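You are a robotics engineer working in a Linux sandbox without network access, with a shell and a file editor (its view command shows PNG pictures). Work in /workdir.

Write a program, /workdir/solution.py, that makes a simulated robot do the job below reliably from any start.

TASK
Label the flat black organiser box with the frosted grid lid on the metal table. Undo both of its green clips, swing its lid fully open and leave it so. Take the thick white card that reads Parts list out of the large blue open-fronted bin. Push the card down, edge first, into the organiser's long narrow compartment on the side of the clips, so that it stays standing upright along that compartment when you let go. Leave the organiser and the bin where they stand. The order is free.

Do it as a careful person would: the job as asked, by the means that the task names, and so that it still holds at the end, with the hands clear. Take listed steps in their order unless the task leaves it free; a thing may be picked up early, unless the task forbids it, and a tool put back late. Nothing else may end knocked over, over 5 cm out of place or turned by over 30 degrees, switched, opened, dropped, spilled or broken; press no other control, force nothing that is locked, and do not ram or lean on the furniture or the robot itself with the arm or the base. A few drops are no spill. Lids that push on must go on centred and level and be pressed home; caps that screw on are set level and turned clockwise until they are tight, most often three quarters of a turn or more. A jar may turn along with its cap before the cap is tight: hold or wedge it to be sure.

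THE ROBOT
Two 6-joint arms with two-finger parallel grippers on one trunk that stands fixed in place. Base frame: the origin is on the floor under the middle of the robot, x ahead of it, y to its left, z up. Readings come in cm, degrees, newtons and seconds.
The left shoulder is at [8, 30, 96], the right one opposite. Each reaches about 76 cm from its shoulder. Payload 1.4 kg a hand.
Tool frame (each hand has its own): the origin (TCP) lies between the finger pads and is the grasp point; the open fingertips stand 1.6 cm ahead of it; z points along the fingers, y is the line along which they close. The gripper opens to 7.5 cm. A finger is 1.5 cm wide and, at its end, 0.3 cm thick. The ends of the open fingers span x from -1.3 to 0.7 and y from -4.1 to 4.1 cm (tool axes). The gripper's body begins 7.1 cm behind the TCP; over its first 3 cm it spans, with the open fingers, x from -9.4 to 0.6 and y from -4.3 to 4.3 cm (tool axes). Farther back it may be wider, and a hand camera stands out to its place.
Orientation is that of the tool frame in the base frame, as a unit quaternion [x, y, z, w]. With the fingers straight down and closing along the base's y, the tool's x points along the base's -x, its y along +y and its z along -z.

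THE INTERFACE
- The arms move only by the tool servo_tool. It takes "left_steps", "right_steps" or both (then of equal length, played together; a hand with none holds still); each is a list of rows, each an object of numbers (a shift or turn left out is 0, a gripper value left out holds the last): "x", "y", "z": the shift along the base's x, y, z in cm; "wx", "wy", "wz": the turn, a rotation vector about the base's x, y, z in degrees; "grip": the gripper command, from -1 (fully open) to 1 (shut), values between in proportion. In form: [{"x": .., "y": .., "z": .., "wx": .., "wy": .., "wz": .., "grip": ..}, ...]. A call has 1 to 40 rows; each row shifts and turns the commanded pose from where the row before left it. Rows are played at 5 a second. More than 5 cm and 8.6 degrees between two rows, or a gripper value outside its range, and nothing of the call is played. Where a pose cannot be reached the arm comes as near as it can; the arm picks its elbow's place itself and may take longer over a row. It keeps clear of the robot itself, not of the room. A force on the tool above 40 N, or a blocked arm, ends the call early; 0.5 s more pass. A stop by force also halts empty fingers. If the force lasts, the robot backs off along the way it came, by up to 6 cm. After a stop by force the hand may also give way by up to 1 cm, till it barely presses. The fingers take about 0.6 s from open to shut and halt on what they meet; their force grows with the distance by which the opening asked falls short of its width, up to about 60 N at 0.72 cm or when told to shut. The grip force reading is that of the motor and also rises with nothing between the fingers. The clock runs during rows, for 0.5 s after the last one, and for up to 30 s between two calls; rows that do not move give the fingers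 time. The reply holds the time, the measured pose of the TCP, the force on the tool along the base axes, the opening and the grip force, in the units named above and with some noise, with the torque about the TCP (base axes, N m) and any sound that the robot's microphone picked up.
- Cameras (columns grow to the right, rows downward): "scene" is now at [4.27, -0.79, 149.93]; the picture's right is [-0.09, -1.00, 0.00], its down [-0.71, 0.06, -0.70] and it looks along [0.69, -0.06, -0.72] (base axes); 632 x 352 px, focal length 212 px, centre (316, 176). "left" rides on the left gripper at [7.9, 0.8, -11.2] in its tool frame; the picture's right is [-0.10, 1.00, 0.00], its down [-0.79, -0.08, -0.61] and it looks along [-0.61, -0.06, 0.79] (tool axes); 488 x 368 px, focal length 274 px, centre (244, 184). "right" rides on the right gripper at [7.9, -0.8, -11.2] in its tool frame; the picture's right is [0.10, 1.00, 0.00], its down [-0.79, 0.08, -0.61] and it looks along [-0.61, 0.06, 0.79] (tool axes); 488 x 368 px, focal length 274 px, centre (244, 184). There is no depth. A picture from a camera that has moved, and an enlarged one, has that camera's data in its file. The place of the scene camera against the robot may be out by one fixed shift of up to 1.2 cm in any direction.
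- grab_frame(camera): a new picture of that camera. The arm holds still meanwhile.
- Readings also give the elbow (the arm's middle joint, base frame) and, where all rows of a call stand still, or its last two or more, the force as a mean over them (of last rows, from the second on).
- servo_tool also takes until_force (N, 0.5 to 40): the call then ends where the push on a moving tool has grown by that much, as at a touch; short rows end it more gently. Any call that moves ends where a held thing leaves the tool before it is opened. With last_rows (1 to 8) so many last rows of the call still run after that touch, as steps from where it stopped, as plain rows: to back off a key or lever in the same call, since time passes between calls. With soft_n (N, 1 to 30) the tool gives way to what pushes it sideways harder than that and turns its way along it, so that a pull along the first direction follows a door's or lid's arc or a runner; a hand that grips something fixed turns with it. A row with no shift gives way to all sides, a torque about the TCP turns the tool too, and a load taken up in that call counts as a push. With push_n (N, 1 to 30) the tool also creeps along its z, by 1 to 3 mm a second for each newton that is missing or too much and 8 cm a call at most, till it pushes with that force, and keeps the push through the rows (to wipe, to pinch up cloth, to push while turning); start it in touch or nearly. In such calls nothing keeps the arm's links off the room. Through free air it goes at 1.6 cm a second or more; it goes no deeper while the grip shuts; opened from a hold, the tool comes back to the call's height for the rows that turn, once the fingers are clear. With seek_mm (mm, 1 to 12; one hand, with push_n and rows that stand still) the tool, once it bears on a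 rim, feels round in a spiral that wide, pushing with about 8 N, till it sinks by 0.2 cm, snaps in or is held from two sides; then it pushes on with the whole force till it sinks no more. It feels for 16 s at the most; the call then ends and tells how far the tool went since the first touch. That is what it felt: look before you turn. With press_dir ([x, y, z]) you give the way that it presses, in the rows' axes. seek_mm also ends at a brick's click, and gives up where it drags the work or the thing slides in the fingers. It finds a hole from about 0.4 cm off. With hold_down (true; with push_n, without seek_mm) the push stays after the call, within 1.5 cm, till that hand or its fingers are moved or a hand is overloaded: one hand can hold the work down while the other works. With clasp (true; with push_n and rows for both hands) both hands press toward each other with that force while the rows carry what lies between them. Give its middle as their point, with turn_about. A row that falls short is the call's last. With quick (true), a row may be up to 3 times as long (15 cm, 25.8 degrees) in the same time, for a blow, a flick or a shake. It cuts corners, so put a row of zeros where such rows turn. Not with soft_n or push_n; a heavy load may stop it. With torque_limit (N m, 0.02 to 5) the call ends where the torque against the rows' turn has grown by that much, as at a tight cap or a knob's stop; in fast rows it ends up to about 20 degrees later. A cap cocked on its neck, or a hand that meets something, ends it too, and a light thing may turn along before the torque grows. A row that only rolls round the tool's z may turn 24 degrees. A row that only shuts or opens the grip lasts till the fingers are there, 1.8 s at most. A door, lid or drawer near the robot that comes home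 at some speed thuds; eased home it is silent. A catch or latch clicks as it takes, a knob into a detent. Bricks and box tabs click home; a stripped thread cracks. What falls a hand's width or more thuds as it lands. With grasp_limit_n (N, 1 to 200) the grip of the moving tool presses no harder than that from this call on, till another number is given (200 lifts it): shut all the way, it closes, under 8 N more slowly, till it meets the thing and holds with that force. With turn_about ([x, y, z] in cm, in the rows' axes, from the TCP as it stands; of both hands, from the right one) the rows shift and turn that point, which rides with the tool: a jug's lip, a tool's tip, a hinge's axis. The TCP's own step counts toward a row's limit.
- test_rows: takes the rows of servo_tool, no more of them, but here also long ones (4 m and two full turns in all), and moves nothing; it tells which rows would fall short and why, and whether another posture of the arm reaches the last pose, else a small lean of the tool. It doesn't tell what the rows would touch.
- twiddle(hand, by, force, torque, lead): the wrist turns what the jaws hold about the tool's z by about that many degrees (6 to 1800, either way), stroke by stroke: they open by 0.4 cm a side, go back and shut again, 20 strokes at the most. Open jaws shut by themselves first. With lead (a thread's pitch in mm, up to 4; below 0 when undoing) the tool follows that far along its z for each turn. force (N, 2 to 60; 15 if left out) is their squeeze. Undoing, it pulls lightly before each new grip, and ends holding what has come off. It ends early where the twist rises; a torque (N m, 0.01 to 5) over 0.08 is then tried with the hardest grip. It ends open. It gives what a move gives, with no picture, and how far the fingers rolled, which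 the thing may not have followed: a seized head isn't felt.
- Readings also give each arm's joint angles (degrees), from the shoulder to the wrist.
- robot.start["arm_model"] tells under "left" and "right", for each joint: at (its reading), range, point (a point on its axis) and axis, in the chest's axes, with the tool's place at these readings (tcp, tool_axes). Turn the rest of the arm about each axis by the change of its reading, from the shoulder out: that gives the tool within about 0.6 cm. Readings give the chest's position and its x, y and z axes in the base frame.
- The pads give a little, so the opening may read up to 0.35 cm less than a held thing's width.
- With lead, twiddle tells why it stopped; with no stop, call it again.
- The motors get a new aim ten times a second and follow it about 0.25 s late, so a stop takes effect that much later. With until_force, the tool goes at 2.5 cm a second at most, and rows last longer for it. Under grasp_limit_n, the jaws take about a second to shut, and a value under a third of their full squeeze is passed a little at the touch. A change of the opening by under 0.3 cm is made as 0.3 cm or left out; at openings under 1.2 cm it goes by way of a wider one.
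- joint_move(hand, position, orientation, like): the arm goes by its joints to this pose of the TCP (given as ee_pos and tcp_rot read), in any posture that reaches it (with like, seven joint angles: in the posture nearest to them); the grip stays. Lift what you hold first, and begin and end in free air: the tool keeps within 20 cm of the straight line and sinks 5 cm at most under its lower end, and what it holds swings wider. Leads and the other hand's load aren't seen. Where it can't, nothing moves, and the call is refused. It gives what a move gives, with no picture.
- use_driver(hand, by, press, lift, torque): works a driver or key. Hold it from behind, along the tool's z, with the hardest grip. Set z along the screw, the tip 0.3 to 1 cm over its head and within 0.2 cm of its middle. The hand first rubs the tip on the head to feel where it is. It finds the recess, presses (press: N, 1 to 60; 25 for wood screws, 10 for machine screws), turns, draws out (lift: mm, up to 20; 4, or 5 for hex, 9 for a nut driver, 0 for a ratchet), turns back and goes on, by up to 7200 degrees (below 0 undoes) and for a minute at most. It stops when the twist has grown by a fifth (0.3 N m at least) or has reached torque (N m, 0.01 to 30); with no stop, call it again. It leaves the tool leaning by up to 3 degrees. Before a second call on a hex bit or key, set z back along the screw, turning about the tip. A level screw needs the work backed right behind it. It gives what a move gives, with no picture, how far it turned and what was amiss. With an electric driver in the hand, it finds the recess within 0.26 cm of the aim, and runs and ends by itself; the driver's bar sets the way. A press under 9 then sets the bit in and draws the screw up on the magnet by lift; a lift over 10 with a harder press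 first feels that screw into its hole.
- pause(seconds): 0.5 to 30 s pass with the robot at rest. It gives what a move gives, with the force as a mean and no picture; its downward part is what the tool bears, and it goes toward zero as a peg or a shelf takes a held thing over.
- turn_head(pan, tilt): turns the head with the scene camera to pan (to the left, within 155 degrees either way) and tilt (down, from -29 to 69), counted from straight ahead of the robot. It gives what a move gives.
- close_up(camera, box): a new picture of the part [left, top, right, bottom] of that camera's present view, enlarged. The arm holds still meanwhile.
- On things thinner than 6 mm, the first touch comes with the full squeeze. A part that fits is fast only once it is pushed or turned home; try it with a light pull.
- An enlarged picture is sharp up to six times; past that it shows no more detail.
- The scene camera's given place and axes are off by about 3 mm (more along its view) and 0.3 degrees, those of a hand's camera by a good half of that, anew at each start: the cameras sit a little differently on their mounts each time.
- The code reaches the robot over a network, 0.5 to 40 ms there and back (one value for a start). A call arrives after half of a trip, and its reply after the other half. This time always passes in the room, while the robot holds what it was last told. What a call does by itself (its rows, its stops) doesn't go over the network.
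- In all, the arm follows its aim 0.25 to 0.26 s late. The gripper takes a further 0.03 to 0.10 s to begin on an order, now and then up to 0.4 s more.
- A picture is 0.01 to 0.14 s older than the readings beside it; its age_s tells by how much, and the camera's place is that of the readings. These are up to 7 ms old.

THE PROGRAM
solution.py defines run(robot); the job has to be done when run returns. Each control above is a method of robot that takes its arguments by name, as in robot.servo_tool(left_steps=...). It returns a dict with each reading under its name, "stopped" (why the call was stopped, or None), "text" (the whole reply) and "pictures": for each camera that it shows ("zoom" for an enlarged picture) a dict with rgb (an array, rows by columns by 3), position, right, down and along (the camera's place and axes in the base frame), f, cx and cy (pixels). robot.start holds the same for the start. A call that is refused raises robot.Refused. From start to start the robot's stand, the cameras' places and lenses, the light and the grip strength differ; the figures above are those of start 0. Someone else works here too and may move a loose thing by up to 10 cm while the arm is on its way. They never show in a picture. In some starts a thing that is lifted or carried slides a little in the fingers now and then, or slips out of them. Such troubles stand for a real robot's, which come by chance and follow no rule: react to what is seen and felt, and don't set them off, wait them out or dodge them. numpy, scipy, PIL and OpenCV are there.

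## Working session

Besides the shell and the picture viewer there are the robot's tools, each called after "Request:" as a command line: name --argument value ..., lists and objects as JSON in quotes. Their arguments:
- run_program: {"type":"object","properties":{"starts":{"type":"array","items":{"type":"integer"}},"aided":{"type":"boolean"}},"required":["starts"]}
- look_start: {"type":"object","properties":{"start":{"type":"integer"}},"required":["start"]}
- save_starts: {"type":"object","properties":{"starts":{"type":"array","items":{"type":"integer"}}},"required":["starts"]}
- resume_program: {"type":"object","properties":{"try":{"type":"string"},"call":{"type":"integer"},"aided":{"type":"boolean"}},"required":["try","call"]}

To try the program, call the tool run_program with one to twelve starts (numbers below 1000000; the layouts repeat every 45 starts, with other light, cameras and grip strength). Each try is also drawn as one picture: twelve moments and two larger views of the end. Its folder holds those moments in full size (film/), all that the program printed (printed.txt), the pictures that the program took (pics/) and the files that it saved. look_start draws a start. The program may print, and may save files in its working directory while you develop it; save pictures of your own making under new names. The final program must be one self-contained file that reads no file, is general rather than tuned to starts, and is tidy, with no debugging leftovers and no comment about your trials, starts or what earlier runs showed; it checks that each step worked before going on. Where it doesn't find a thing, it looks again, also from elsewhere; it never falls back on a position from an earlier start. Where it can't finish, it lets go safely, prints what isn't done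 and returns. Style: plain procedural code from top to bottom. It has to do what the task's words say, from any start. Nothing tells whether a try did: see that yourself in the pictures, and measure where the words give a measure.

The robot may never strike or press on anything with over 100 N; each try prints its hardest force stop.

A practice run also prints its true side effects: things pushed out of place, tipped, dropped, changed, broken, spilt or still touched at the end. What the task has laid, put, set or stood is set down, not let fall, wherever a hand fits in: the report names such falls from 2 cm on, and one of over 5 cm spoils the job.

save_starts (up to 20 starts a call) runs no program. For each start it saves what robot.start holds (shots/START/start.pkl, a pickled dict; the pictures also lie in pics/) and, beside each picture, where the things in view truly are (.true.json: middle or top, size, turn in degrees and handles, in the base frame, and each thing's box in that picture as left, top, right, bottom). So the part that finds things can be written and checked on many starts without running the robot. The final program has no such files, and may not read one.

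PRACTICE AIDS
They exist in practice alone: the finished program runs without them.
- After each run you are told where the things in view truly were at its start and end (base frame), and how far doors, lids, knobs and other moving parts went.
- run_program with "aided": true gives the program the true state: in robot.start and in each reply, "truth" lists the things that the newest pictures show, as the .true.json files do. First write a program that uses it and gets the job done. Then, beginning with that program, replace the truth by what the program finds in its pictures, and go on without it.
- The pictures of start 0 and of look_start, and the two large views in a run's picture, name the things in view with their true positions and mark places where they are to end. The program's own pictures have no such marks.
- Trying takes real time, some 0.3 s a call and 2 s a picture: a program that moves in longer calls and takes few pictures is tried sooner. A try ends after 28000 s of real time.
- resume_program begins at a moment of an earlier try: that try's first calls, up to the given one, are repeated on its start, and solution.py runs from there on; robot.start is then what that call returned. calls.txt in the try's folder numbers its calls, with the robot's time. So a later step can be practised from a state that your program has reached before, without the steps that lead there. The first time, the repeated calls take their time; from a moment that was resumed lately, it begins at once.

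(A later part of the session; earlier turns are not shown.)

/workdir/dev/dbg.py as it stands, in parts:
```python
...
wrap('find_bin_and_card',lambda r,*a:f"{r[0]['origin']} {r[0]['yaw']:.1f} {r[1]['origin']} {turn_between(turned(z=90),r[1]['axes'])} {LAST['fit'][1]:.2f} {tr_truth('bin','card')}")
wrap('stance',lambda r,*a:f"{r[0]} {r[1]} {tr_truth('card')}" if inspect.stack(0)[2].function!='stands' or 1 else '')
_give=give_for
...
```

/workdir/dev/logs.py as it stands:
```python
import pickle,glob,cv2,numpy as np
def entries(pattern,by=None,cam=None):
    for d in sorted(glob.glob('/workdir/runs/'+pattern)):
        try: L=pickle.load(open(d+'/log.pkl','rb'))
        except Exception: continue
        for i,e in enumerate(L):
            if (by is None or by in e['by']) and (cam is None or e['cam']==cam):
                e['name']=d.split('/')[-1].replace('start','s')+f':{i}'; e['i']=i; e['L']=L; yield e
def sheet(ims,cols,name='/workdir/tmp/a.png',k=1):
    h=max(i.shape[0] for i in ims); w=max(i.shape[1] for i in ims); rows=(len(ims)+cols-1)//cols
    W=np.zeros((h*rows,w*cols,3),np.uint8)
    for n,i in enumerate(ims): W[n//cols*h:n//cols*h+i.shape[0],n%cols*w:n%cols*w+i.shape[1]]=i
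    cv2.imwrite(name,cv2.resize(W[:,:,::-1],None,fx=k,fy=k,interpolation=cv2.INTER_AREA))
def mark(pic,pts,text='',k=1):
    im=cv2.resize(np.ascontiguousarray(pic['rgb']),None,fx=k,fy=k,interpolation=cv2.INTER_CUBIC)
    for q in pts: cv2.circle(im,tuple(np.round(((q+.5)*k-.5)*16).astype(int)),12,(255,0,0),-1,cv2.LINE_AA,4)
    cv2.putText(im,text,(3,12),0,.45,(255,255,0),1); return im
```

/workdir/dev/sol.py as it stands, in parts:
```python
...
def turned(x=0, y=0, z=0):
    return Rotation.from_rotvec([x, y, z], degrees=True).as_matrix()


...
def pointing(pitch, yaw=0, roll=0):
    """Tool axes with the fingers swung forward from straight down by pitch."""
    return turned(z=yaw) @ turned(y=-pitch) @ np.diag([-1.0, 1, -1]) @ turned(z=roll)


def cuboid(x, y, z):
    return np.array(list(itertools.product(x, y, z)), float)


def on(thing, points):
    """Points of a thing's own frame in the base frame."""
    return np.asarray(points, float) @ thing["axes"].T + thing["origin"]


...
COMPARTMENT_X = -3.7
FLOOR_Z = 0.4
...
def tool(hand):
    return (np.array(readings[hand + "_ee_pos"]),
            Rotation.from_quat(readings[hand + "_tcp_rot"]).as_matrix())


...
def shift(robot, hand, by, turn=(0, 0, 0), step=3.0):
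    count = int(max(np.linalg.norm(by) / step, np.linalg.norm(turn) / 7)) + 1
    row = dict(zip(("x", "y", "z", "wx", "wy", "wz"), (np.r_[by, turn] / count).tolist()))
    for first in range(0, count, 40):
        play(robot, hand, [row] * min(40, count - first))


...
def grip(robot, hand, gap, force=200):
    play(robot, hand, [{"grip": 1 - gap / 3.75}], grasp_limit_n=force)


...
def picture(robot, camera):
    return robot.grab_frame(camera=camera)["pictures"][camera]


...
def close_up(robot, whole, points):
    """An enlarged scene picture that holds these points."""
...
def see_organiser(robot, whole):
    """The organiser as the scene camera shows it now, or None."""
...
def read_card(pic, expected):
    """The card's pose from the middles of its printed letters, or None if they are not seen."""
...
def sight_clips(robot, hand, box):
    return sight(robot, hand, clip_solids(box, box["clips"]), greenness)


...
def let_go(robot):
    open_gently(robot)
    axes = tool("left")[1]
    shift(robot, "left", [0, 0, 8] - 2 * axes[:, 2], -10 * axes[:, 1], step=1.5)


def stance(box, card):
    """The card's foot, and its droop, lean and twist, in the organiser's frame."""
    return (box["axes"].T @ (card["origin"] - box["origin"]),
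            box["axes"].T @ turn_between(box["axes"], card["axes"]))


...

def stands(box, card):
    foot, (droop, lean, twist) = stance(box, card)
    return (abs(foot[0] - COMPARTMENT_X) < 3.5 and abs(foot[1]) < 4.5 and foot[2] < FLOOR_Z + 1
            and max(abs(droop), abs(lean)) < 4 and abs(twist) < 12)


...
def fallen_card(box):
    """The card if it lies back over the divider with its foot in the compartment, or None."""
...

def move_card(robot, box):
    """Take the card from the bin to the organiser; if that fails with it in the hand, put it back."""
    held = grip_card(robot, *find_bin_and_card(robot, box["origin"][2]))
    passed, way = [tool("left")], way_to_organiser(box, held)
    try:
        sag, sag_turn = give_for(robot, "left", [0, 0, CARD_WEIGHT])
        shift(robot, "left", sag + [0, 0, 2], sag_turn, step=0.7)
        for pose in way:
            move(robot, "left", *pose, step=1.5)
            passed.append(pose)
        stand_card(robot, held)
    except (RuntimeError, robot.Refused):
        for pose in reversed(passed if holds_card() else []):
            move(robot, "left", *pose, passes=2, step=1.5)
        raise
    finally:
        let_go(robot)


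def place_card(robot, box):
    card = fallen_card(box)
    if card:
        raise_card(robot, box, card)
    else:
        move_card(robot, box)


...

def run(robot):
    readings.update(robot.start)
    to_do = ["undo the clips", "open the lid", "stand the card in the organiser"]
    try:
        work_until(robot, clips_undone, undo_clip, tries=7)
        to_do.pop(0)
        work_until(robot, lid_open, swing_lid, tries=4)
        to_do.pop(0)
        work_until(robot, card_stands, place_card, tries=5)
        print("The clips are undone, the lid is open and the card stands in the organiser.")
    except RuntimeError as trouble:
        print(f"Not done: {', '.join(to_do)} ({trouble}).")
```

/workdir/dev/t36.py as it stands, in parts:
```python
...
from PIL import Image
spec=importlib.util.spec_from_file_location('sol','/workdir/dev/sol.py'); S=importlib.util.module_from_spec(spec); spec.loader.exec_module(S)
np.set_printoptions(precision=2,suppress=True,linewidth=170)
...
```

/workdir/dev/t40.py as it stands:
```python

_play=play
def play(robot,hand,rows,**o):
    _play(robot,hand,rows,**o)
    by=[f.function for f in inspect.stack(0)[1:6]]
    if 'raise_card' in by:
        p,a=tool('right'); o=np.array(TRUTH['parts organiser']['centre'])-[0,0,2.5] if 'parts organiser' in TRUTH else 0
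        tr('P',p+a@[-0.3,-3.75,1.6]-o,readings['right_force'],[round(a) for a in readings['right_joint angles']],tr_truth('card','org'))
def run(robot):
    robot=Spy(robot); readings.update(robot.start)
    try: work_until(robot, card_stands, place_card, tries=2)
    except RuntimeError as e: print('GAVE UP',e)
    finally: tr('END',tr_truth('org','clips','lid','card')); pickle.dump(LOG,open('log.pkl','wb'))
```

```bash
cd /workdir; cut -c1-210 runs/061_start89/trace.txt
```

```text
  208 find_organiser [49.29 -9.71 84.98] 1.3 [76.   75.25] | org [49.6, -9.9, 87.5] 1.0 0 clips 75.0 75.0 lid 105.0
  208 stance [-4.89 -1.52 -0.6 ] [ -8.6   42.91 -14.5 ] | card [50.0, -10.9, 90.7] -179.0 59 [85.9, 95.4]
  208 stance [-6.57 -1.    1.32] [-0.85 60.97 -1.81] | card [50.0, -10.9, 90.7] -179.0 59 [85.9, 95.4]
  210 P [-21.32 -32.33  17.89] [0.1, 0.3, 0.1] [-33, -37, 0, 124, 54, 68, -25] | card [50.0, -10.9, 90.7] -179.0 59 [85.9, 95.4] org [49.6, -9.9, 87.5] 1.0 0
  210 NOTE ['raise_card'] right hand out of reach, approached as far as the arm can: row 12 (row 12: joint 4 at its end (1 is at the shoulder); short by 1.1 cm and 6.0 degrees)
  212 P [-13.7  -18.58   7.57] [-5.0, 5.4, -0.9] [-27, 24, 0, 106, 87, 22, -72] | card [50.0, -10.9, 90.7] -179.0 59 [85.9, 95.4] org [49.6, -9.9, 87.5] 1.0 0
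  212 NOTE ['raise_card'] right hand out of reach, approached as far as the arm can: row 1 (row 1: joint 4 at its end (1 is at the shoulder); short by 0.5 cm and 4.0 degrees)
  213 P [-13.59 -18.45   7.49] [-0.7, 0.4, 0.8] [-27, 25, 0, 106, 87, 21, -72] | card [50.0, -10.9, 90.7] -179.0 59 [85.9, 95.4] org [49.6, -9.9, 87.5] 1.0 0
  213 sight right greenness [-0.15  0.66  0.04  0.97  0.93  0.55] 0.95
  213 NOTE ['finger_to'] right hand out of reach, approached as far as the arm can: row 5 (row 5: joint 4 at its end (1 is at the shoulder); short by 2.0 cm and 1.0 degrees)
  215 P [ -5.85 -17.55   7.88] [-3.9, 2.2, -1.0] [-21, 37, 0, 85, 88, 17, -63] | card [50.0, -10.9, 90.7] -179.0 59 [85.9, 95.4] org [49.6, -9.9, 87.5] 1.0 0
  218 P [  6.01 -10.58   6.82] [2.3, -2.1, 0.8] [-9, 54, 0, 59, 62, 11, -26] | card [50.0, -10.9, 90.7] -179.0 59 [85.9, 95.4] org [49.6, -9.9, 87.5] 1.0 0
  219 P [  5.94 -10.49   6.27] [1.6, -2.4, 1.9] [-9, 54, 0, 60, 61, 11, -26] | card [50.0, -10.9, 90.7] -179.0 59 [85.9, 95.4] org [49.6, -9.9, 87.5] 1.0 0
  221 P [ 5.6  -7.9   6.04] [4.9, -5.0, -0.8] [-5, 48, 0, 72, 38, 11, -9] | card [50.2, -10.5, 90.7] -177.0 59 [85.9, 95.4] org [49.8, -9.6, 87.5] 3.0 0
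  222 P [ 5.5  -7.58  6.16] [0.8, -2.3, -1.6] [-5, 47, 0, 73, 37, 12, -8] | card [50.3, -10.5, 90.7] -177.0 59 [85.9, 95.4] org [49.8, -9.5, 87.5] 3.0 0
  222 stance [-6.57 -1.    1.32] [-0.85 60.97 -1.81] | card [50.3, -10.5, 90.7] -177.0 59 [85.9, 95.4]
  222 P [ 5.49 -7.51  6.24] [9.3, -6.8, -0.7] [-5, 47, 0, 73, 37, 12, -7] | card [50.3, -10.4, 90.7] -176.0 59 [85.9, 95.4] org [49.9, -9.5, 87.5] 4.0 0
  224 P [ 4.95 -7.52  8.16] [6.8, -2.1, -1.7] [-5, 44, 0, 74, 39, 12, -8] | card [50.0, -10.4, 90.7] -177.0 54 [85.4, 96.0] org [49.9, -9.5, 87.5] 4.0 0
  224 JUMP parts manual [50.0, -10.4, 90.7] -> [48.8, -10.3, 92.1] -177.0 41 L [26.66, 37.84, 103.73] R [50.9, -17.64, 98.61]
  225 P [ 3.39 -7.54 10.35] [8.8, -3.9, -1.0] [-5, 39, 0, 78, 40, 12, -9] | card [48.8, -10.3, 92.1] -177.0 41 [85.4, 98.7] org [49.9, -9.5, 87.5] 4.0 0
  225 JUMP parts manual [48.8, -10.3, 92.1] -> [47.3, -10.3, 93.0] -176.0 28 L [26.67, 37.83, 103.73] R [48.93, -17.68, 100.18]
  226 P [ 1.36 -7.58 11.88] [5.2, -1.5, -0.6] [-5, 34, 0, 82, 42, 12, -9] | card [47.3, -10.3, 93.0] -176.0 28 [85.4, 100.5] org [49.9, -9.5, 87.5] 4.0 0
  226 JUMP parts manual [47.3, -10.3, 93.0] -> [45.8, -10.3, 93.5] -176.0 16 L [26.67, 37.83, 103.74] R [46.75, -17.92, 101.49]
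  228 P [-0.85 -7.79 13.17] [3.9, -0.7, -0.1] [-6, 30, 0, 85, 48, 12, -13] | card [45.8, -10.3, 93.5] -176.0 16 [85.4, 101.6] org [49.9, -9.5, 87.5] 4.0 0
  228 JUMP parts manual [45.8, -10.3, 93.5] -> [44.4, -10.4, 93.7] -176.0 6 L [26.67, 37.84, 103.74] R [44.73, -18.05, 102.5]
  229 P [-2.88 -7.92 14.17] [0.0, 2.1, -1.1] [-6, 26, 0, 89, 51, 11, -16] | card [44.4, -10.4, 93.7] -176.0 6 [85.4, 101.9] org [49.9, -9.5, 87.5] 4.0 0
  230 P [-3.28 -7.82 14.32] [5.2, -3.6, 0.1] [-6, 24, 0, 91, 49, 11, -15] | card [44.1, -10.4, 93.7] -176.0 4 [85.4, 101.9] org [49.9, -9.5, 87.5] 4.0 0
  230 stance [-6.09 -0.66  0.4 ] [-0.57  3.15 -0.25] | card [44.2, -10.4, 93.7] -176.0 4 [85.4, 101.9]
  232 P [-2.57 -7.86 14.97] [2.1, -3.5, 0.0] [-6, 24, 0, 90, 47, 11, -13] | card [44.6, -10.4, 93.7] -177.0 7 [85.4, 101.9] org [49.9, -9.5, 87.5] 4.0 0
  232 JUMP parts manual [44.6, -10.4, 93.7] -> [50.5, -10.1, 90.7] -176.0 62 L [26.67, 37.84, 103.76] R [44.95, -22.36, 103.86]
  232 NOTE ['raise_card'] right hand out of reach, approached as far as the arm can: row 4 (row 4: joint 4 at its end (1 is at the shoulder); short by 0.9 cm and 0.0 degrees)
  233 P [ -2.59 -12.22  15.58] [-0.8, 0.8, 0.1] [-12, 36, 0, 70, 88, 11, -46] | card [50.5, -10.1, 90.7] -176.0 62 [86.2, 95.1] org [49.9, -9.5, 87.5] 4.0 0
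  233 NOTE ['park'] right hand out of reach, approached as far as the arm can: row 3 (row 3: joint 4 at its end (1 is at the shoulder); short by 2.9 cm and 1.0 degrees)
  237 find_organiser [49.63 -9.28 84.94] 3.5 [75.73 75.64] | org [49.9, -9.5, 87.5] 4.0 0 clips 75.0 75.0 lid 105.0
  237 stance [-4.72 -1.28 -0.43] [-10.47  40.21 -17.32] | card [50.5, -10.1, 90.7] -176.0 62 [86.2, 95.1]
  237 stance [-6.79 -0.57  1.9 ] [-0.33 63.26 -0.87] | card [50.5, -10.1, 90.7] -176.0 62 [86.2, 95.1]
  238 P [-21.62 -32.09  18.53] [1.4, -0.8, 2.4] [-33, -38, 0, 123, 55, 67, -25] | card [50.5, -10.1, 90.7] -176.0 62 [86.2, 95.1] org [49.9, -9.5, 87.5] 4.0 0
  238 NOTE ['raise_card'] right hand out of reach, approached as far as the arm can: row 11 (row 11: joint 4 at its end (1 is at the shoulder); short by 0.6 cm and 4.0 degrees)
  241 P [-13.33 -19.7    7.83] [-3.0, 3.0, 0.3] [-28, 25, 0, 103, 88, 23, -71] | card [50.5, -10.1, 90.7] -176.0 62 [86.2, 95.1] org [49.9, -9.5, 87.5] 4.0 0
  241 NOTE ['raise_card'] right hand out of reach, approached as far as the arm can: row 1 (row 1: joint 4 at its end (1 is at the shoulder); short by 0.8 cm and 5.0 degrees)
  242 P [-13.27 -19.51   7.72] [-2.7, 2.3, -0.2] [-27, 25, 0, 103, 88, 23, -71] | card [50.5, -10.1, 90.7] -176.0 62 [86.2, 95.1] org [49.9, -9.5, 87.5] 4.0 0
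  242 sight right greenness [-0.02  0.67 -0.01  0.86  1.08  0.64] 0.95
  242 NOTE ['finger_to'] right hand out of reach, approached as far as the arm can: row 4 (row 4: joint 4 at its end (1 is at the shoulder); short by 0.9 cm and 1.0 degrees)
  243 P [ -6.99 -18.31   8.04] [-4.6, 2.3, 0.2] [-22, 35, 0, 87, 87, 19, -63] | card [50.5, -10.1, 90.7] -176.0 62 [86.2, 95.1] org [49.9, -9.5, 87.5] 4.0 0
  247 P [ 6.33 -9.76  6.54] [-10.7, 6.0, 0.6] [-7, 59, 0, 49, 71, 11, -30] | card [50.5, -10.1, 90.7] -176.0 62 [86.2, 95.1] org [49.9, -9.5, 87.5] 4.0 0
  248 P [ 6.31 -9.74  6.46] [3.3, -2.7, 1.4] [-7, 59, 0, 49, 70, 11, -30] | card [50.5, -10.1, 90.7] -176.0 62 [86.2, 95.1] org [49.9, -9.5, 87.5] 4.0 0
  250 P [ 6.1  -7.69  6.02] [5.7, -5.7, 0.3] [-4, 51, 0, 66, 43, 10, -11] | card [50.6, -9.5, 90.7] -174.0 61 [86.2, 95.2] org [50.0, -8.9, 87.5] 6.0 0
  250 P [ 5.56 -6.91  6.06] [-2.4, 1.0, -0.8] [-3, 51, 0, 67, 43, 11, -11] | card [50.7, -9.4, 90.7] -174.0 61 [86.2, 95.2] org [50.1, -8.8, 87.5] 6.0 0
  250 stance [-6.79 -0.57  1.9 ] [-0.33 63.26 -0.87] | card [50.7, -9.4, 90.7] -174.0 61 [86.2, 95.2]
  251 P [ 5.63 -7.05  6.13] [5.3, -2.9, -1.1] [-3, 51, 0, 67, 44, 12, -11] | card [50.7, -9.4, 90.7] -174.0 61 [86.2, 95.2] org [50.1, -8.8, 87.5] 6.0 0
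  253 P [ 5.05 -7.13  8.34] [5.2, -0.7, -3.4] [-3, 48, 0, 67, 47, 12, -13] | card [50.1, -9.4, 90.9] -174.0 53 [85.4, 96.3] org [50.1, -8.8, 87.5] 6.0 0
  253 JUMP parts manual [50.1, -9.4, 90.9] -> [48.9, -9.3, 92.3] -175.0 40 L [26.67, 37.87, 103.83] R [51.37, -16.79, 99.17]
  254 P [ 3.62 -7.29 10.9 ] [10.7, -4.6, -0.7] [-4, 42, 0, 70, 49, 12, -13] | card [48.9, -9.3, 92.3] -175.0 40 [85.4, 99.2] org [50.1, -8.8, 87.5] 6.0 0
  254 JUMP parts manual [48.9, -9.3, 92.3] -> [47.4, -9.5, 93.0] -174.0 27 L [26.67, 37.88, 103.83] R [49.42, -17.01, 100.64]
  256 P [ 1.65 -7.54 12.35] [7.0, -1.7, -1.6] [-4, 37, 0, 75, 50, 12, -14] | card [47.4, -9.5, 93.0] -174.0 27 [85.4, 100.7] org [50.1, -8.8, 87.5] 6.0 0
  256 JUMP parts manual [47.4, -9.5, 93.0] -> [45.9, -9.6, 93.5] -174.0 15 L [26.67, 37.88, 103.83] R [47.24, -17.08, 102.04]
  257 P [-0.57 -7.57 13.73] [5.5, -2.3, -0.1] [-4, 33, 0, 78, 55, 11, -17] | card [45.9, -9.6, 93.5] -174.0 15 [85.4, 101.6] org [50.1, -8.8, 87.5] 6.0 0
  257 JUMP parts manual [45.9, -9.6, 93.5] -> [43.9, -9.8, 93.7] -174.0 1 L [26.69, 37.88, 103.84] R [44.96, -17.29, 103.06]
  258 P [-2.85 -7.77 14.75] [7.9, -5.1, -0.1] [-5, 28, 0, 83, 58, 11, -20] | card [43.9, -9.8, 93.7] -174.0 1 [85.4, 101.9] org [50.1, -8.8, 87.5] 6.0 0
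  259 P [-3.28 -7.81 14.87] [5.6, -2.9, 0.0] [-5, 26, 0, 86, 54, 11, -18] | card [43.8, -9.8, 93.6] -174.0 0 [85.4, 101.9] org [50.1, -8.8, 87.5] 6.0 0
  259 stance [-5.8  -0.47  0.32] [-0.88 -2.39 -0.44] | card [43.8, -9.8, 93.6] -174.0 0 [85.4, 101.9]
  261 P [-2.57 -7.82 15.35] [-5.4, 2.6, -1.5] [-5, 27, 0, 84, 54, 11, -17] | card [43.8, -9.8, 93.6] -174.0 0 [85.4, 101.9] org [50.1, -8.8, 87.5] 6.0 0
  261 NOTE ['raise_card'] right hand out of reach, approached as far as the arm can: row 3 (row 3: joint 4 at its end (1 is at the shoulder); short by 0.7 cm and 0.0 degrees)
  262 P [ -2.15 -11.34  15.84] [5.7, -3.5, 0.8] [-10, 38, 0, 67, 87, 11, -44] | card [43.8, -9.8, 93.6] -174.0 0 [85.4, 101.9] org [50.1, -8.8, 87.5] 6.0 0
  262 NOTE ['park'] right hand out of reach, approached as far as the arm can: row 4 (row 4: joint 4 at its end (1 is at the shoulder); short by 2.0 cm and 0.0 degrees)
  266 find_organiser [49.84 -8.61 84.96] 6.1 [75.74 75.68] | org [50.1, -8.8, 87.5] 6.0 0 clips 75.0 75.0 lid 105.0
  266 stance [-5.78 -0.48  0.29] [-0.91 -2.45 -0.59] | card [43.8, -9.8, 93.6] -174.0 0 [85.4, 101.9]
  266 END | org [50.1, -8.8, 87.5] 6.0 0 clips 75.0 75.0 lid 105.0 card [43.8, -9.8, 93.6] -174.0 0 [85.4, 101.9]
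```

View /workdir/runs/061_start89/film.png

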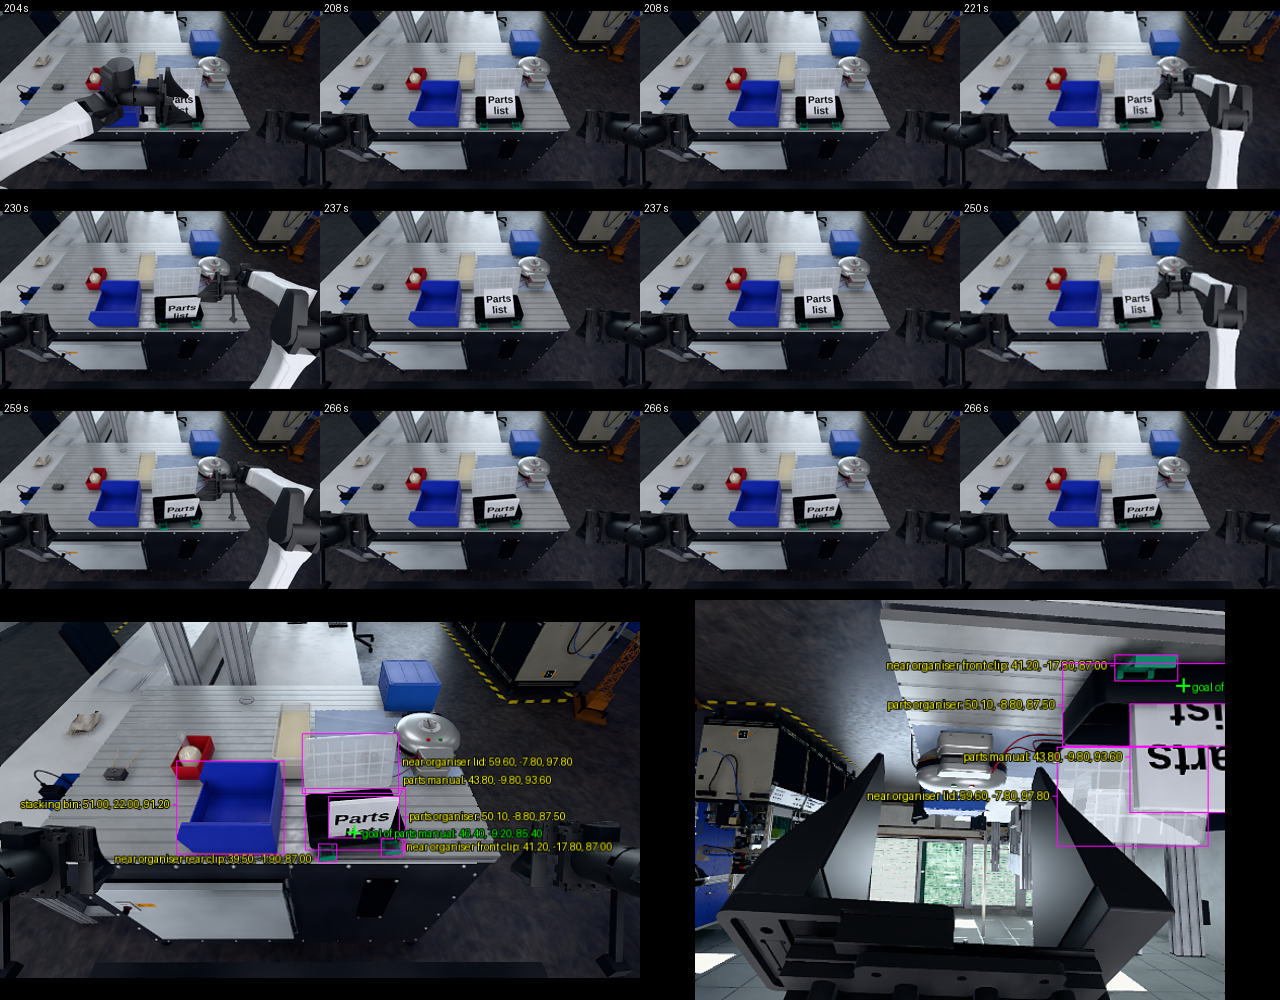

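```bash
cd /workdir; python3 - <<'EOF'
s=open('dev/sol.py').read()
a=s.index('def stands(box, card):'); b=s.index('def move_card(robot, box):')
new='''def lean_of(box, card):
    return stance(box, card)[1][1]


def seated(box, card):
    """Whether the card's lower edge lies down in the compartment and along it, however the card leans."""
    foot, (droop, lean, twist) = stance(box, card)
    return (abs(foot[0] - COMPARTMENT_X) < 3.7 and abs(foot[1]) < 4.5 and -0.3 < foot[2] < 1.4 + abs(lean) / 50
            and abs(droop) < 4 and abs(twist) < 12)


def stands(box, card):
    return seated(box, card) and abs(lean_of(box, card)) < 4


def seated_card(box):
    """The card as it is seen in the compartment, upright or fallen back, or None."""
    for lean in (0, 55, 30):
        card = read_card(box["view"], {"origin": on(box, [COMPARTMENT_X - lean / 25, 0, FLOOR_Z]),
                                       "axes": box["axes"] @ turned(y=lean)})
        if card and seated(box, card):
            return card
    return None


def card_stands(box):
    card = seated_card(box)
    return card is not None and stands(box, card)


def leans_back(robot):
    box = see_organiser(robot, picture(robot, "scene"))
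    card = box and seated_card(box)
    return card is not None and lean_of(box, card) > 1


def raise_card(robot, box, card):
    """Reach under the edge of a card that has fallen back, and tip it forward on one finger till it stands."""
    axes = pointing(85, box["yaw"] + 65, 60)
    finger = axes @ [-0.3, -3.75, 1.6]
    grip(robot, "right", 7.5)
    move(robot, "right", on(box, [-13, -14, 7]) - finger, axes, passes=2)
    off, tilt = sight_clips(robot, "right", box)

    def finger_to(y, lean, passes=1, step=1.0):
        point = card["origin"] + box["axes"] @ turned(y=lean) @ [1.7, y, 13.3]
        move(robot, "right", point - finger - off, tilt.T @ axes, passes, step)

    first = lean_of(box, card)
    finger_to(-14, first - 10, step=2)
    finger_to(-9, first, passes=2)
    try:
        finger_to(-6, first, passes=2, step=0.5)
        for lean in np.r_[np.linspace(first, min(first, 12), 5), 10:-1:-2]:
            finger_to(-6, lean, step=0.7)
            if lean < 10 and not leans_back(robot):
                break
    finally:
        shift(robot, "right", box["axes"] @ [1, 0, 0], step=0.5)
        shift(robot, "right", box["axes"] @ [-1, -6, 1], step=1.5)


'''
s=s[:a]+new+s[b:]
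s=s.replace('''    card = fallen_card(box)
    if card:
''','''    card = seated_card(box)
    if card and lean_of(box, card) > 0:
''')
open('dev/sol.py','w').write(s)
t=open('dev/t40.py').read()
t=t.replace("def run(robot):","""_mv=move
def move(robot,hand,p,a,passes=1,step=3.0):
    _mv(robot,hand,p,a,passes,step)
    if inspect.stack(0)[1].function=='finger_to' and step==0.5 and inspect.stack(0)[2].function=='raise_card':
        w=picture(robot,'scene'); close_up(robot,w,tool('right')[0]+cuboid((-6,6),(-8,8),(-4,4))); picture(robot,'right')
def run(robot):""")
open('dev/t40.py','w').write(t)
d=open('dev/dbg.py').read()
d=d.replace("""if inspect.stack(0)[2].function!='stands' or 1 else ''""","""if inspect.stack(0)[2].function!='lean_of' else ''""")
open('dev/dbg.py','w').write(d)
EOF
cat dev/sol.py dev/dbg.py dev/t40.py > solution.py
```

```text
(no output)
```

Request:
resume_program --try "044_start89" --call 185 --aided true

```text
start 89: the program ran to its end; ended at 239 s after 35 calls; force stops 0; side effects: none; picture: runs/062_start89/film.png
truly, at the start (base frame, cm): near organiser front clip middle [40.7, -18.0, 89.3], turned to 0.0 degrees (shut 0.0, open 75.0); near organiser rear clip middle [40.7, -2.0, 89.3], turned to 0.0 degrees (shut 0.0, open 75.0); near organiser lid middle [48.6, -10.0, 90.4], turned to -0.0 degrees (shut 0.0, open 105.0); parts manual middle [51.0, 13.9, 93.6], turned -90.0 degrees; parts organiser middle [49.0, -10.0, 87.5], turned 0.0 degrees; stacking bin middle [51.0, 22.0, 91.2], turned -90.0 degrees; front pull cord middle [68.7, -17.5, 86.1]; lid pull block middle [73.5, -16.2, 86.8], turned -90.0 degrees; rear pull cord middle [75.5, -16.0, 86.2]; waffle iron lid middle [79.5, -34.6, 92.5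], turned to -0.0 degrees (shut 0.0, open 100.0); waffle iron middle [79.9, -34.6, 87.7], turned -90.0 degrees; browning dial middle [80.5, -34.6, 95.4], turned to 0.0 degrees (shut 0.0, open 240.0); cabinet latch middle [37.6, 59.7, 59.5], turned to -0.0 degrees (shut 0.0, open 90.0); round flask middle [71.8, 39.5, 91.8], turned -90.0 degrees; control cabinet door middle [38.0, 37.1, 47.0], turned to 0.0 degrees (shut 0.0, open 115.0); paper towel middle [82.8, -34.0, 85.0], its own corners [[65.8, -23.0, 85.0], [65.8, -45.0, 85.0], [99.8, -45.0, 85.0], [99.8, -23.0, 85.0]], 100% lying open
truly, at the end (base frame, cm): near organiser front clip middle [40.0, -17.8, 87.0], turned to 75.0 degrees (shut 0.0, open 75.0); near organiser rear clip middle [39.4, -1.8, 87.0], turned to 75.0 degrees (shut 0.0, open 75.0); near organiser lid middle [59.1, -9.0, 97.8], turned to 105.0 degrees (shut 0.0, open 105.0); parts manual middle [43.2, -10.4, 93.6], turned -178.0 degrees; near organiser compartment top [45.9, -9.5, 85.4], turned 2.0 degrees; stacking bin middle [51.0, 22.0, 91.2], turned -90.0 degrees; parts organiser middle [49.6, -9.4, 87.5], turned 2.0 degrees
truly, parts that move: near organiser front clip turns from 0 (shut) to 75 (open) degrees: 0 at the start, 0 to 75 on the way, 75 at the end; near organiser rear clip turns from 0 (shut) to 75 (open) degrees: 0 at the start, 0 to 75 on the way, 75 at the end; near organiser lid turns from 0 (shut) to 105 (open) degrees: -0 at the start, -0 to 105 on the way, 105 at the end; waffle iron lid turns from 0 (shut) to 100 (open) degrees: -0 at the start, -0 to -0 on the way, -0 at the end; browning dial turns from 0 (shut) to 240 (open) degrees: 0 at the start, 0 to 0 on the way, 0 at the end; cabinet latch turns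 from 0 (shut) to 90 (open) degrees: -0 at the start, -0 to -0 on the way, -0 at the end; control cabinet door turns from 0 (shut) to 115 (open) degrees: 0 at the start, 0 to 0 on the way, 0 at the end
```

```bash
cd /workdir; grep -v JUMP runs/062_start89/trace.txt | cut -c1-200; python3 - <<'EOF'
import sys; sys.path.insert(0,'/workdir/dev')
from logs import *
E=[e for e in entries('062_start89') if 'finger_to' in e['by'] and e['cam'] in('zoom','right')]
sheet([e['pic']['rgb'] for e in E],2)
EOF
```

```text
  208 find_organiser [49.29 -9.71 84.98] 1.3 [76.02 75.21] | org [49.6, -9.9, 87.5] 1.0 0 clips 75.0 75.0 lid 105.0
  208 stance [-4.89 -1.52 -0.6 ] [ -8.6   42.91 -14.51] | card [50.0, -10.9, 90.7] -179.0 59 [85.9, 95.4]
  208 stance [-6.57 -1.    1.31] [-0.85 60.97 -1.81] | card [50.0, -10.9, 90.7] -179.0 59 [85.9, 95.4]
  208 stance [-6.57 -1.    1.31] [-0.85 60.97 -1.81] | card [50.0, -10.9, 90.7] -179.0 59 [85.9, 95.4]
  208 stance [-4.89 -1.52 -0.6 ] [ -8.6   42.91 -14.51] | card [50.0, -10.9, 90.7] -179.0 59 [85.9, 95.4]
  208 stance [-6.57 -1.    1.31] [-0.85 60.97 -1.81] | card [50.0, -10.9, 90.7] -179.0 59 [85.9, 95.4]
  210 P [-21.32 -32.33  17.89] [0.1, 0.3, 0.1] [-33, -37, 0, 124, 54, 68, -25] | card [50.0, -10.9, 90.7] -179.0 59 [85.9, 95.4] org [49.6, -9.9, 87.5] 1.0 0
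  212 P [-12.83 -14.38   7.  ] [2.2, -3.0, -1.6] [-24, 10, 0, 131, 33, 6, -25] | card [50.0, -10.9, 90.7] -179.0 59 [85.9, 95.4] org [49.6, -9.9, 87.5] 1.0 0
  213 P [-13.27 -13.93   6.79] [-2.1, 3.1, 1.8] [-23, 12, 0, 131, 37, 5, -28] | card [50.0, -10.9, 90.7] -179.0 59 [85.9, 95.4] org [49.6, -9.9, 87.5] 1.0 0
  213 sight right greenness [-0.05  0.97  0.16  0.34  1.65 -1.53] 0.98
  216 P [  4.78 -15.46   8.8 ] [-7.4, 3.3, 2.2] [-16, 35, 0, 101, -14, 7, 26] | card [50.0, -10.9, 90.7] -179.0 59 [85.9, 95.4] org [49.6, -9.9, 87.5] 1.0 0
  218 P [  6.25 -10.71   6.39] [-0.9, -0.1, 2.4] [-10, 39, 0, 103, -32, 13, 38] | card [50.0, -10.9, 90.7] -179.0 59 [85.9, 95.4] org [49.6, -9.9, 87.5] 1.0 0
  218 P [  5.94 -10.59   5.96] [1.9, -2.6, 1.5] [-10, 39, 0, 105, -34, 13, 39] | card [50.0, -10.9, 90.7] -179.0 59 [85.9, 95.4] org [49.6, -9.9, 87.5] 1.0 0
  220 P [ 6.41 -8.71  6.22] [4.2, -3.5, 0.6] [-6, 38, 0, 106, -39, 18, 42] | card [49.9, -10.4, 90.6] -178.0 57 [85.6, 95.6] org [49.6, -9.5, 87.5] 2.0 0
  221 P [ 6.17 -8.27  6.33] [1.0, -1.4, 2.0] [-6, 38, 0, 107, -40, 18, 43] | card [49.9, -10.4, 90.6] -178.0 57 [85.6, 95.6] org [49.6, -9.4, 87.5] 2.0 0
  222 P [ 6.01 -8.    6.37] [1.7, -2.3, 3.2] [-6, 38, 0, 107, -40, 18, 44] | card [49.8, -10.3, 90.6] -178.0 57 [85.6, 95.6] org [49.6, -9.4, 87.5] 2.0 0
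  223 P [ 3.85 -7.6   7.41] [4.9, -1.2, -1.9] [-6, 34, 0, 110, -34, 17, 43] | card [49.7, -10.3, 90.7] -179.0 55 [85.4, 96.0] org [49.6, -9.4, 87.5] 2.0 0
  225 P [ 2.74 -7.75 10.86] [5.2, 0.8, -2.7] [-6, 27, 0, 113, -32, 17, 42] | card [48.5, -10.0, 92.5] 179.0 41 [85.4, 99.5] org [49.6, -9.4, 87.5] 2.0 0
  227 P [ 0.38 -8.19 12.82] [5.6, -1.3, -3.4] [-7, 20, 0, 118, -31, 16, 42] | card [46.5, -10.3, 93.2] -178.0 24 [85.4, 101.0] org [49.6, -9.4, 87.5] 2.0 0
  228 P [-2.18 -8.29 13.89] [6.6, -0.1, -1.7] [-8, 14, 0, 123, -30, 15, 42] | card [44.8, -10.3, 93.6] -178.0 11 [85.4, 101.8] org [49.6, -9.4, 87.5] 2.0 0
  229 P [-2.75 -8.29 14.08] [4.1, 0.1, -1.2] [-8, 12, 0, 124, -30, 15, 42] | card [44.4, -10.3, 93.6] -178.0 8 [85.4, 101.9] org [49.6, -9.4, 87.5] 2.0 0
  229 P [-3.02 -8.27 14.24] [5.0, -0.1, -0.4] [-8, 12, 0, 125, -29, 15, 42] | card [44.2, -10.3, 93.7] -178.0 7 [85.4, 101.9] org [49.6, -9.4, 87.5] 2.0 0
  229 stance [-6.25 -0.74  0.42] [-0.25  6.63 -0.03] | card [44.2, -10.3, 93.7] -178.0 7 [85.4, 101.9]
  231 P [-3.47 -8.32 14.23] [3.6, 0.6, -0.3] [-8, 10, 0, 126, -28, 15, 40] | card [43.9, -10.3, 93.7] -178.0 5 [85.4, 101.9] org [49.6, -9.4, 87.5] 2.0 0
  231 stance [-6.08 -0.79  0.33] [-0.42  4.06 -0.11] | card [43.9, -10.3, 93.7] -178.0 5 [85.4, 101.9]
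  232 P [-3.96 -8.3  14.41] [3.8, -0.7, -1.4] [-8, 9, 0, 126, -26, 15, 40] | card [43.3, -10.3, 93.7] -178.0 0 [85.4, 101.9] org [49.6, -9.4, 87.5] 2.0 0
  232 stance [-5.8  -0.83  0.29] [-0.61 -2.   -0.26] | card [43.2, -10.4, 93.7] -178.0 0 [85.4, 101.9]
  234 P [-3.44 -8.33 14.55] [-5.2, 0.6, -0.1] [-8, 10, 0, 125, -26, 15, 40] | card [43.2, -10.4, 93.6] -178.0 0 [85.4, 101.9] org [49.6, -9.4, 87.5] 2.0 0
  235 P [ -4.09 -14.27  15.52] [-2.3, 1.6, 0.2] [-17, 11, 0, 115, 8, 7, 15] | card [43.2, -10.4, 93.6] -178.0 0 [85.4, 101.9] org [49.6, -9.4, 87.5] 2.0 0
  239 find_organiser [49.28 -9.18 85.  ] 2.1 [76.44 75.16] | org [49.6, -9.4, 87.5] 2.0 0 clips 75.0 75.0 lid 105.0
  239 stance [-5.79 -0.83  0.27] [-0.53 -2.21 -0.25] | card [43.2, -10.4, 93.6] -178.0 0 [85.4, 101.9]
  239 stance [-5.79 -0.83  0.27] [-0.53 -2.21 -0.25] | card [43.2, -10.4, 93.6] -178.0 0 [85.4, 101.9]
  239 END | org [49.6, -9.4, 87.5] 2.0 0 clips 75.0 75.0 lid 105.0 card [43.2, -10.4, 93.6] -178.0 0 [85.4, 101.9]
```

View /workdir/tmp/a.png

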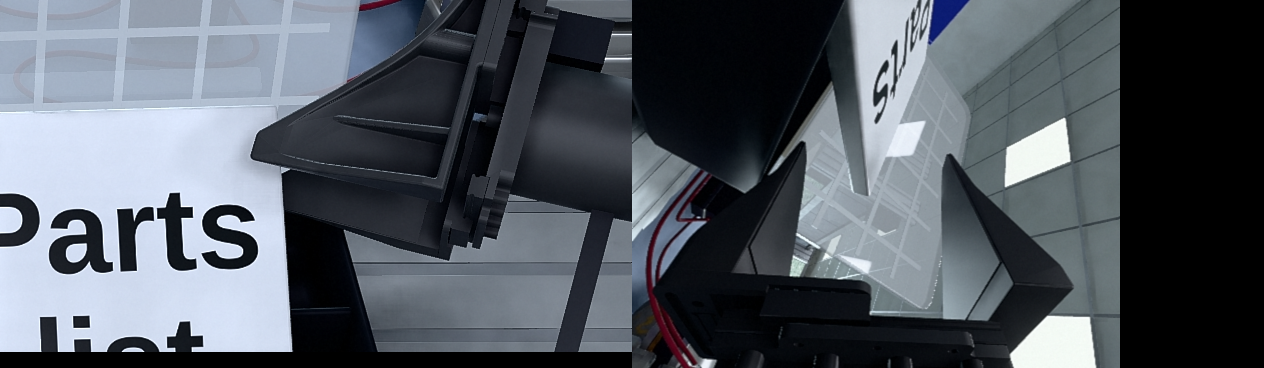

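```bash
cd /workdir; python3 - <<'EOF'
s=open('dev/sol.py').read()
s=s.replace('pointing(85, box["yaw"] + 65, 60)','pointing(78, box["yaw"] + 62, 60)').replace('[1.7, y, 13.3]','[1.4, y, 13.5]').replace('finger_to(-6, first','finger_to(-5.7, first').replace('finger_to(-6, lean','finger_to(-5.7, lean')
open('dev/sol.py','w').write(s)
t=open('dev/t40.py').read()
t=t[:t.index('def run(robot):')]+'''
_pch=push_card_home
def push_card_home(robot,held,depth):
    shift(robot,'left',[2.2,0,0.5],[0,11,0],step=0.7)
    grip(robot,'left',7.5)
    let_go(robot)
    globals()['push_card_home']=_pch
    raise RuntimeError('forced')
'''
open('dev/t41.py','w').write(t)
EOF
cat dev/sol.py dev/dbg.py dev/t41.py > solution.py
```

```text
(no output)
```

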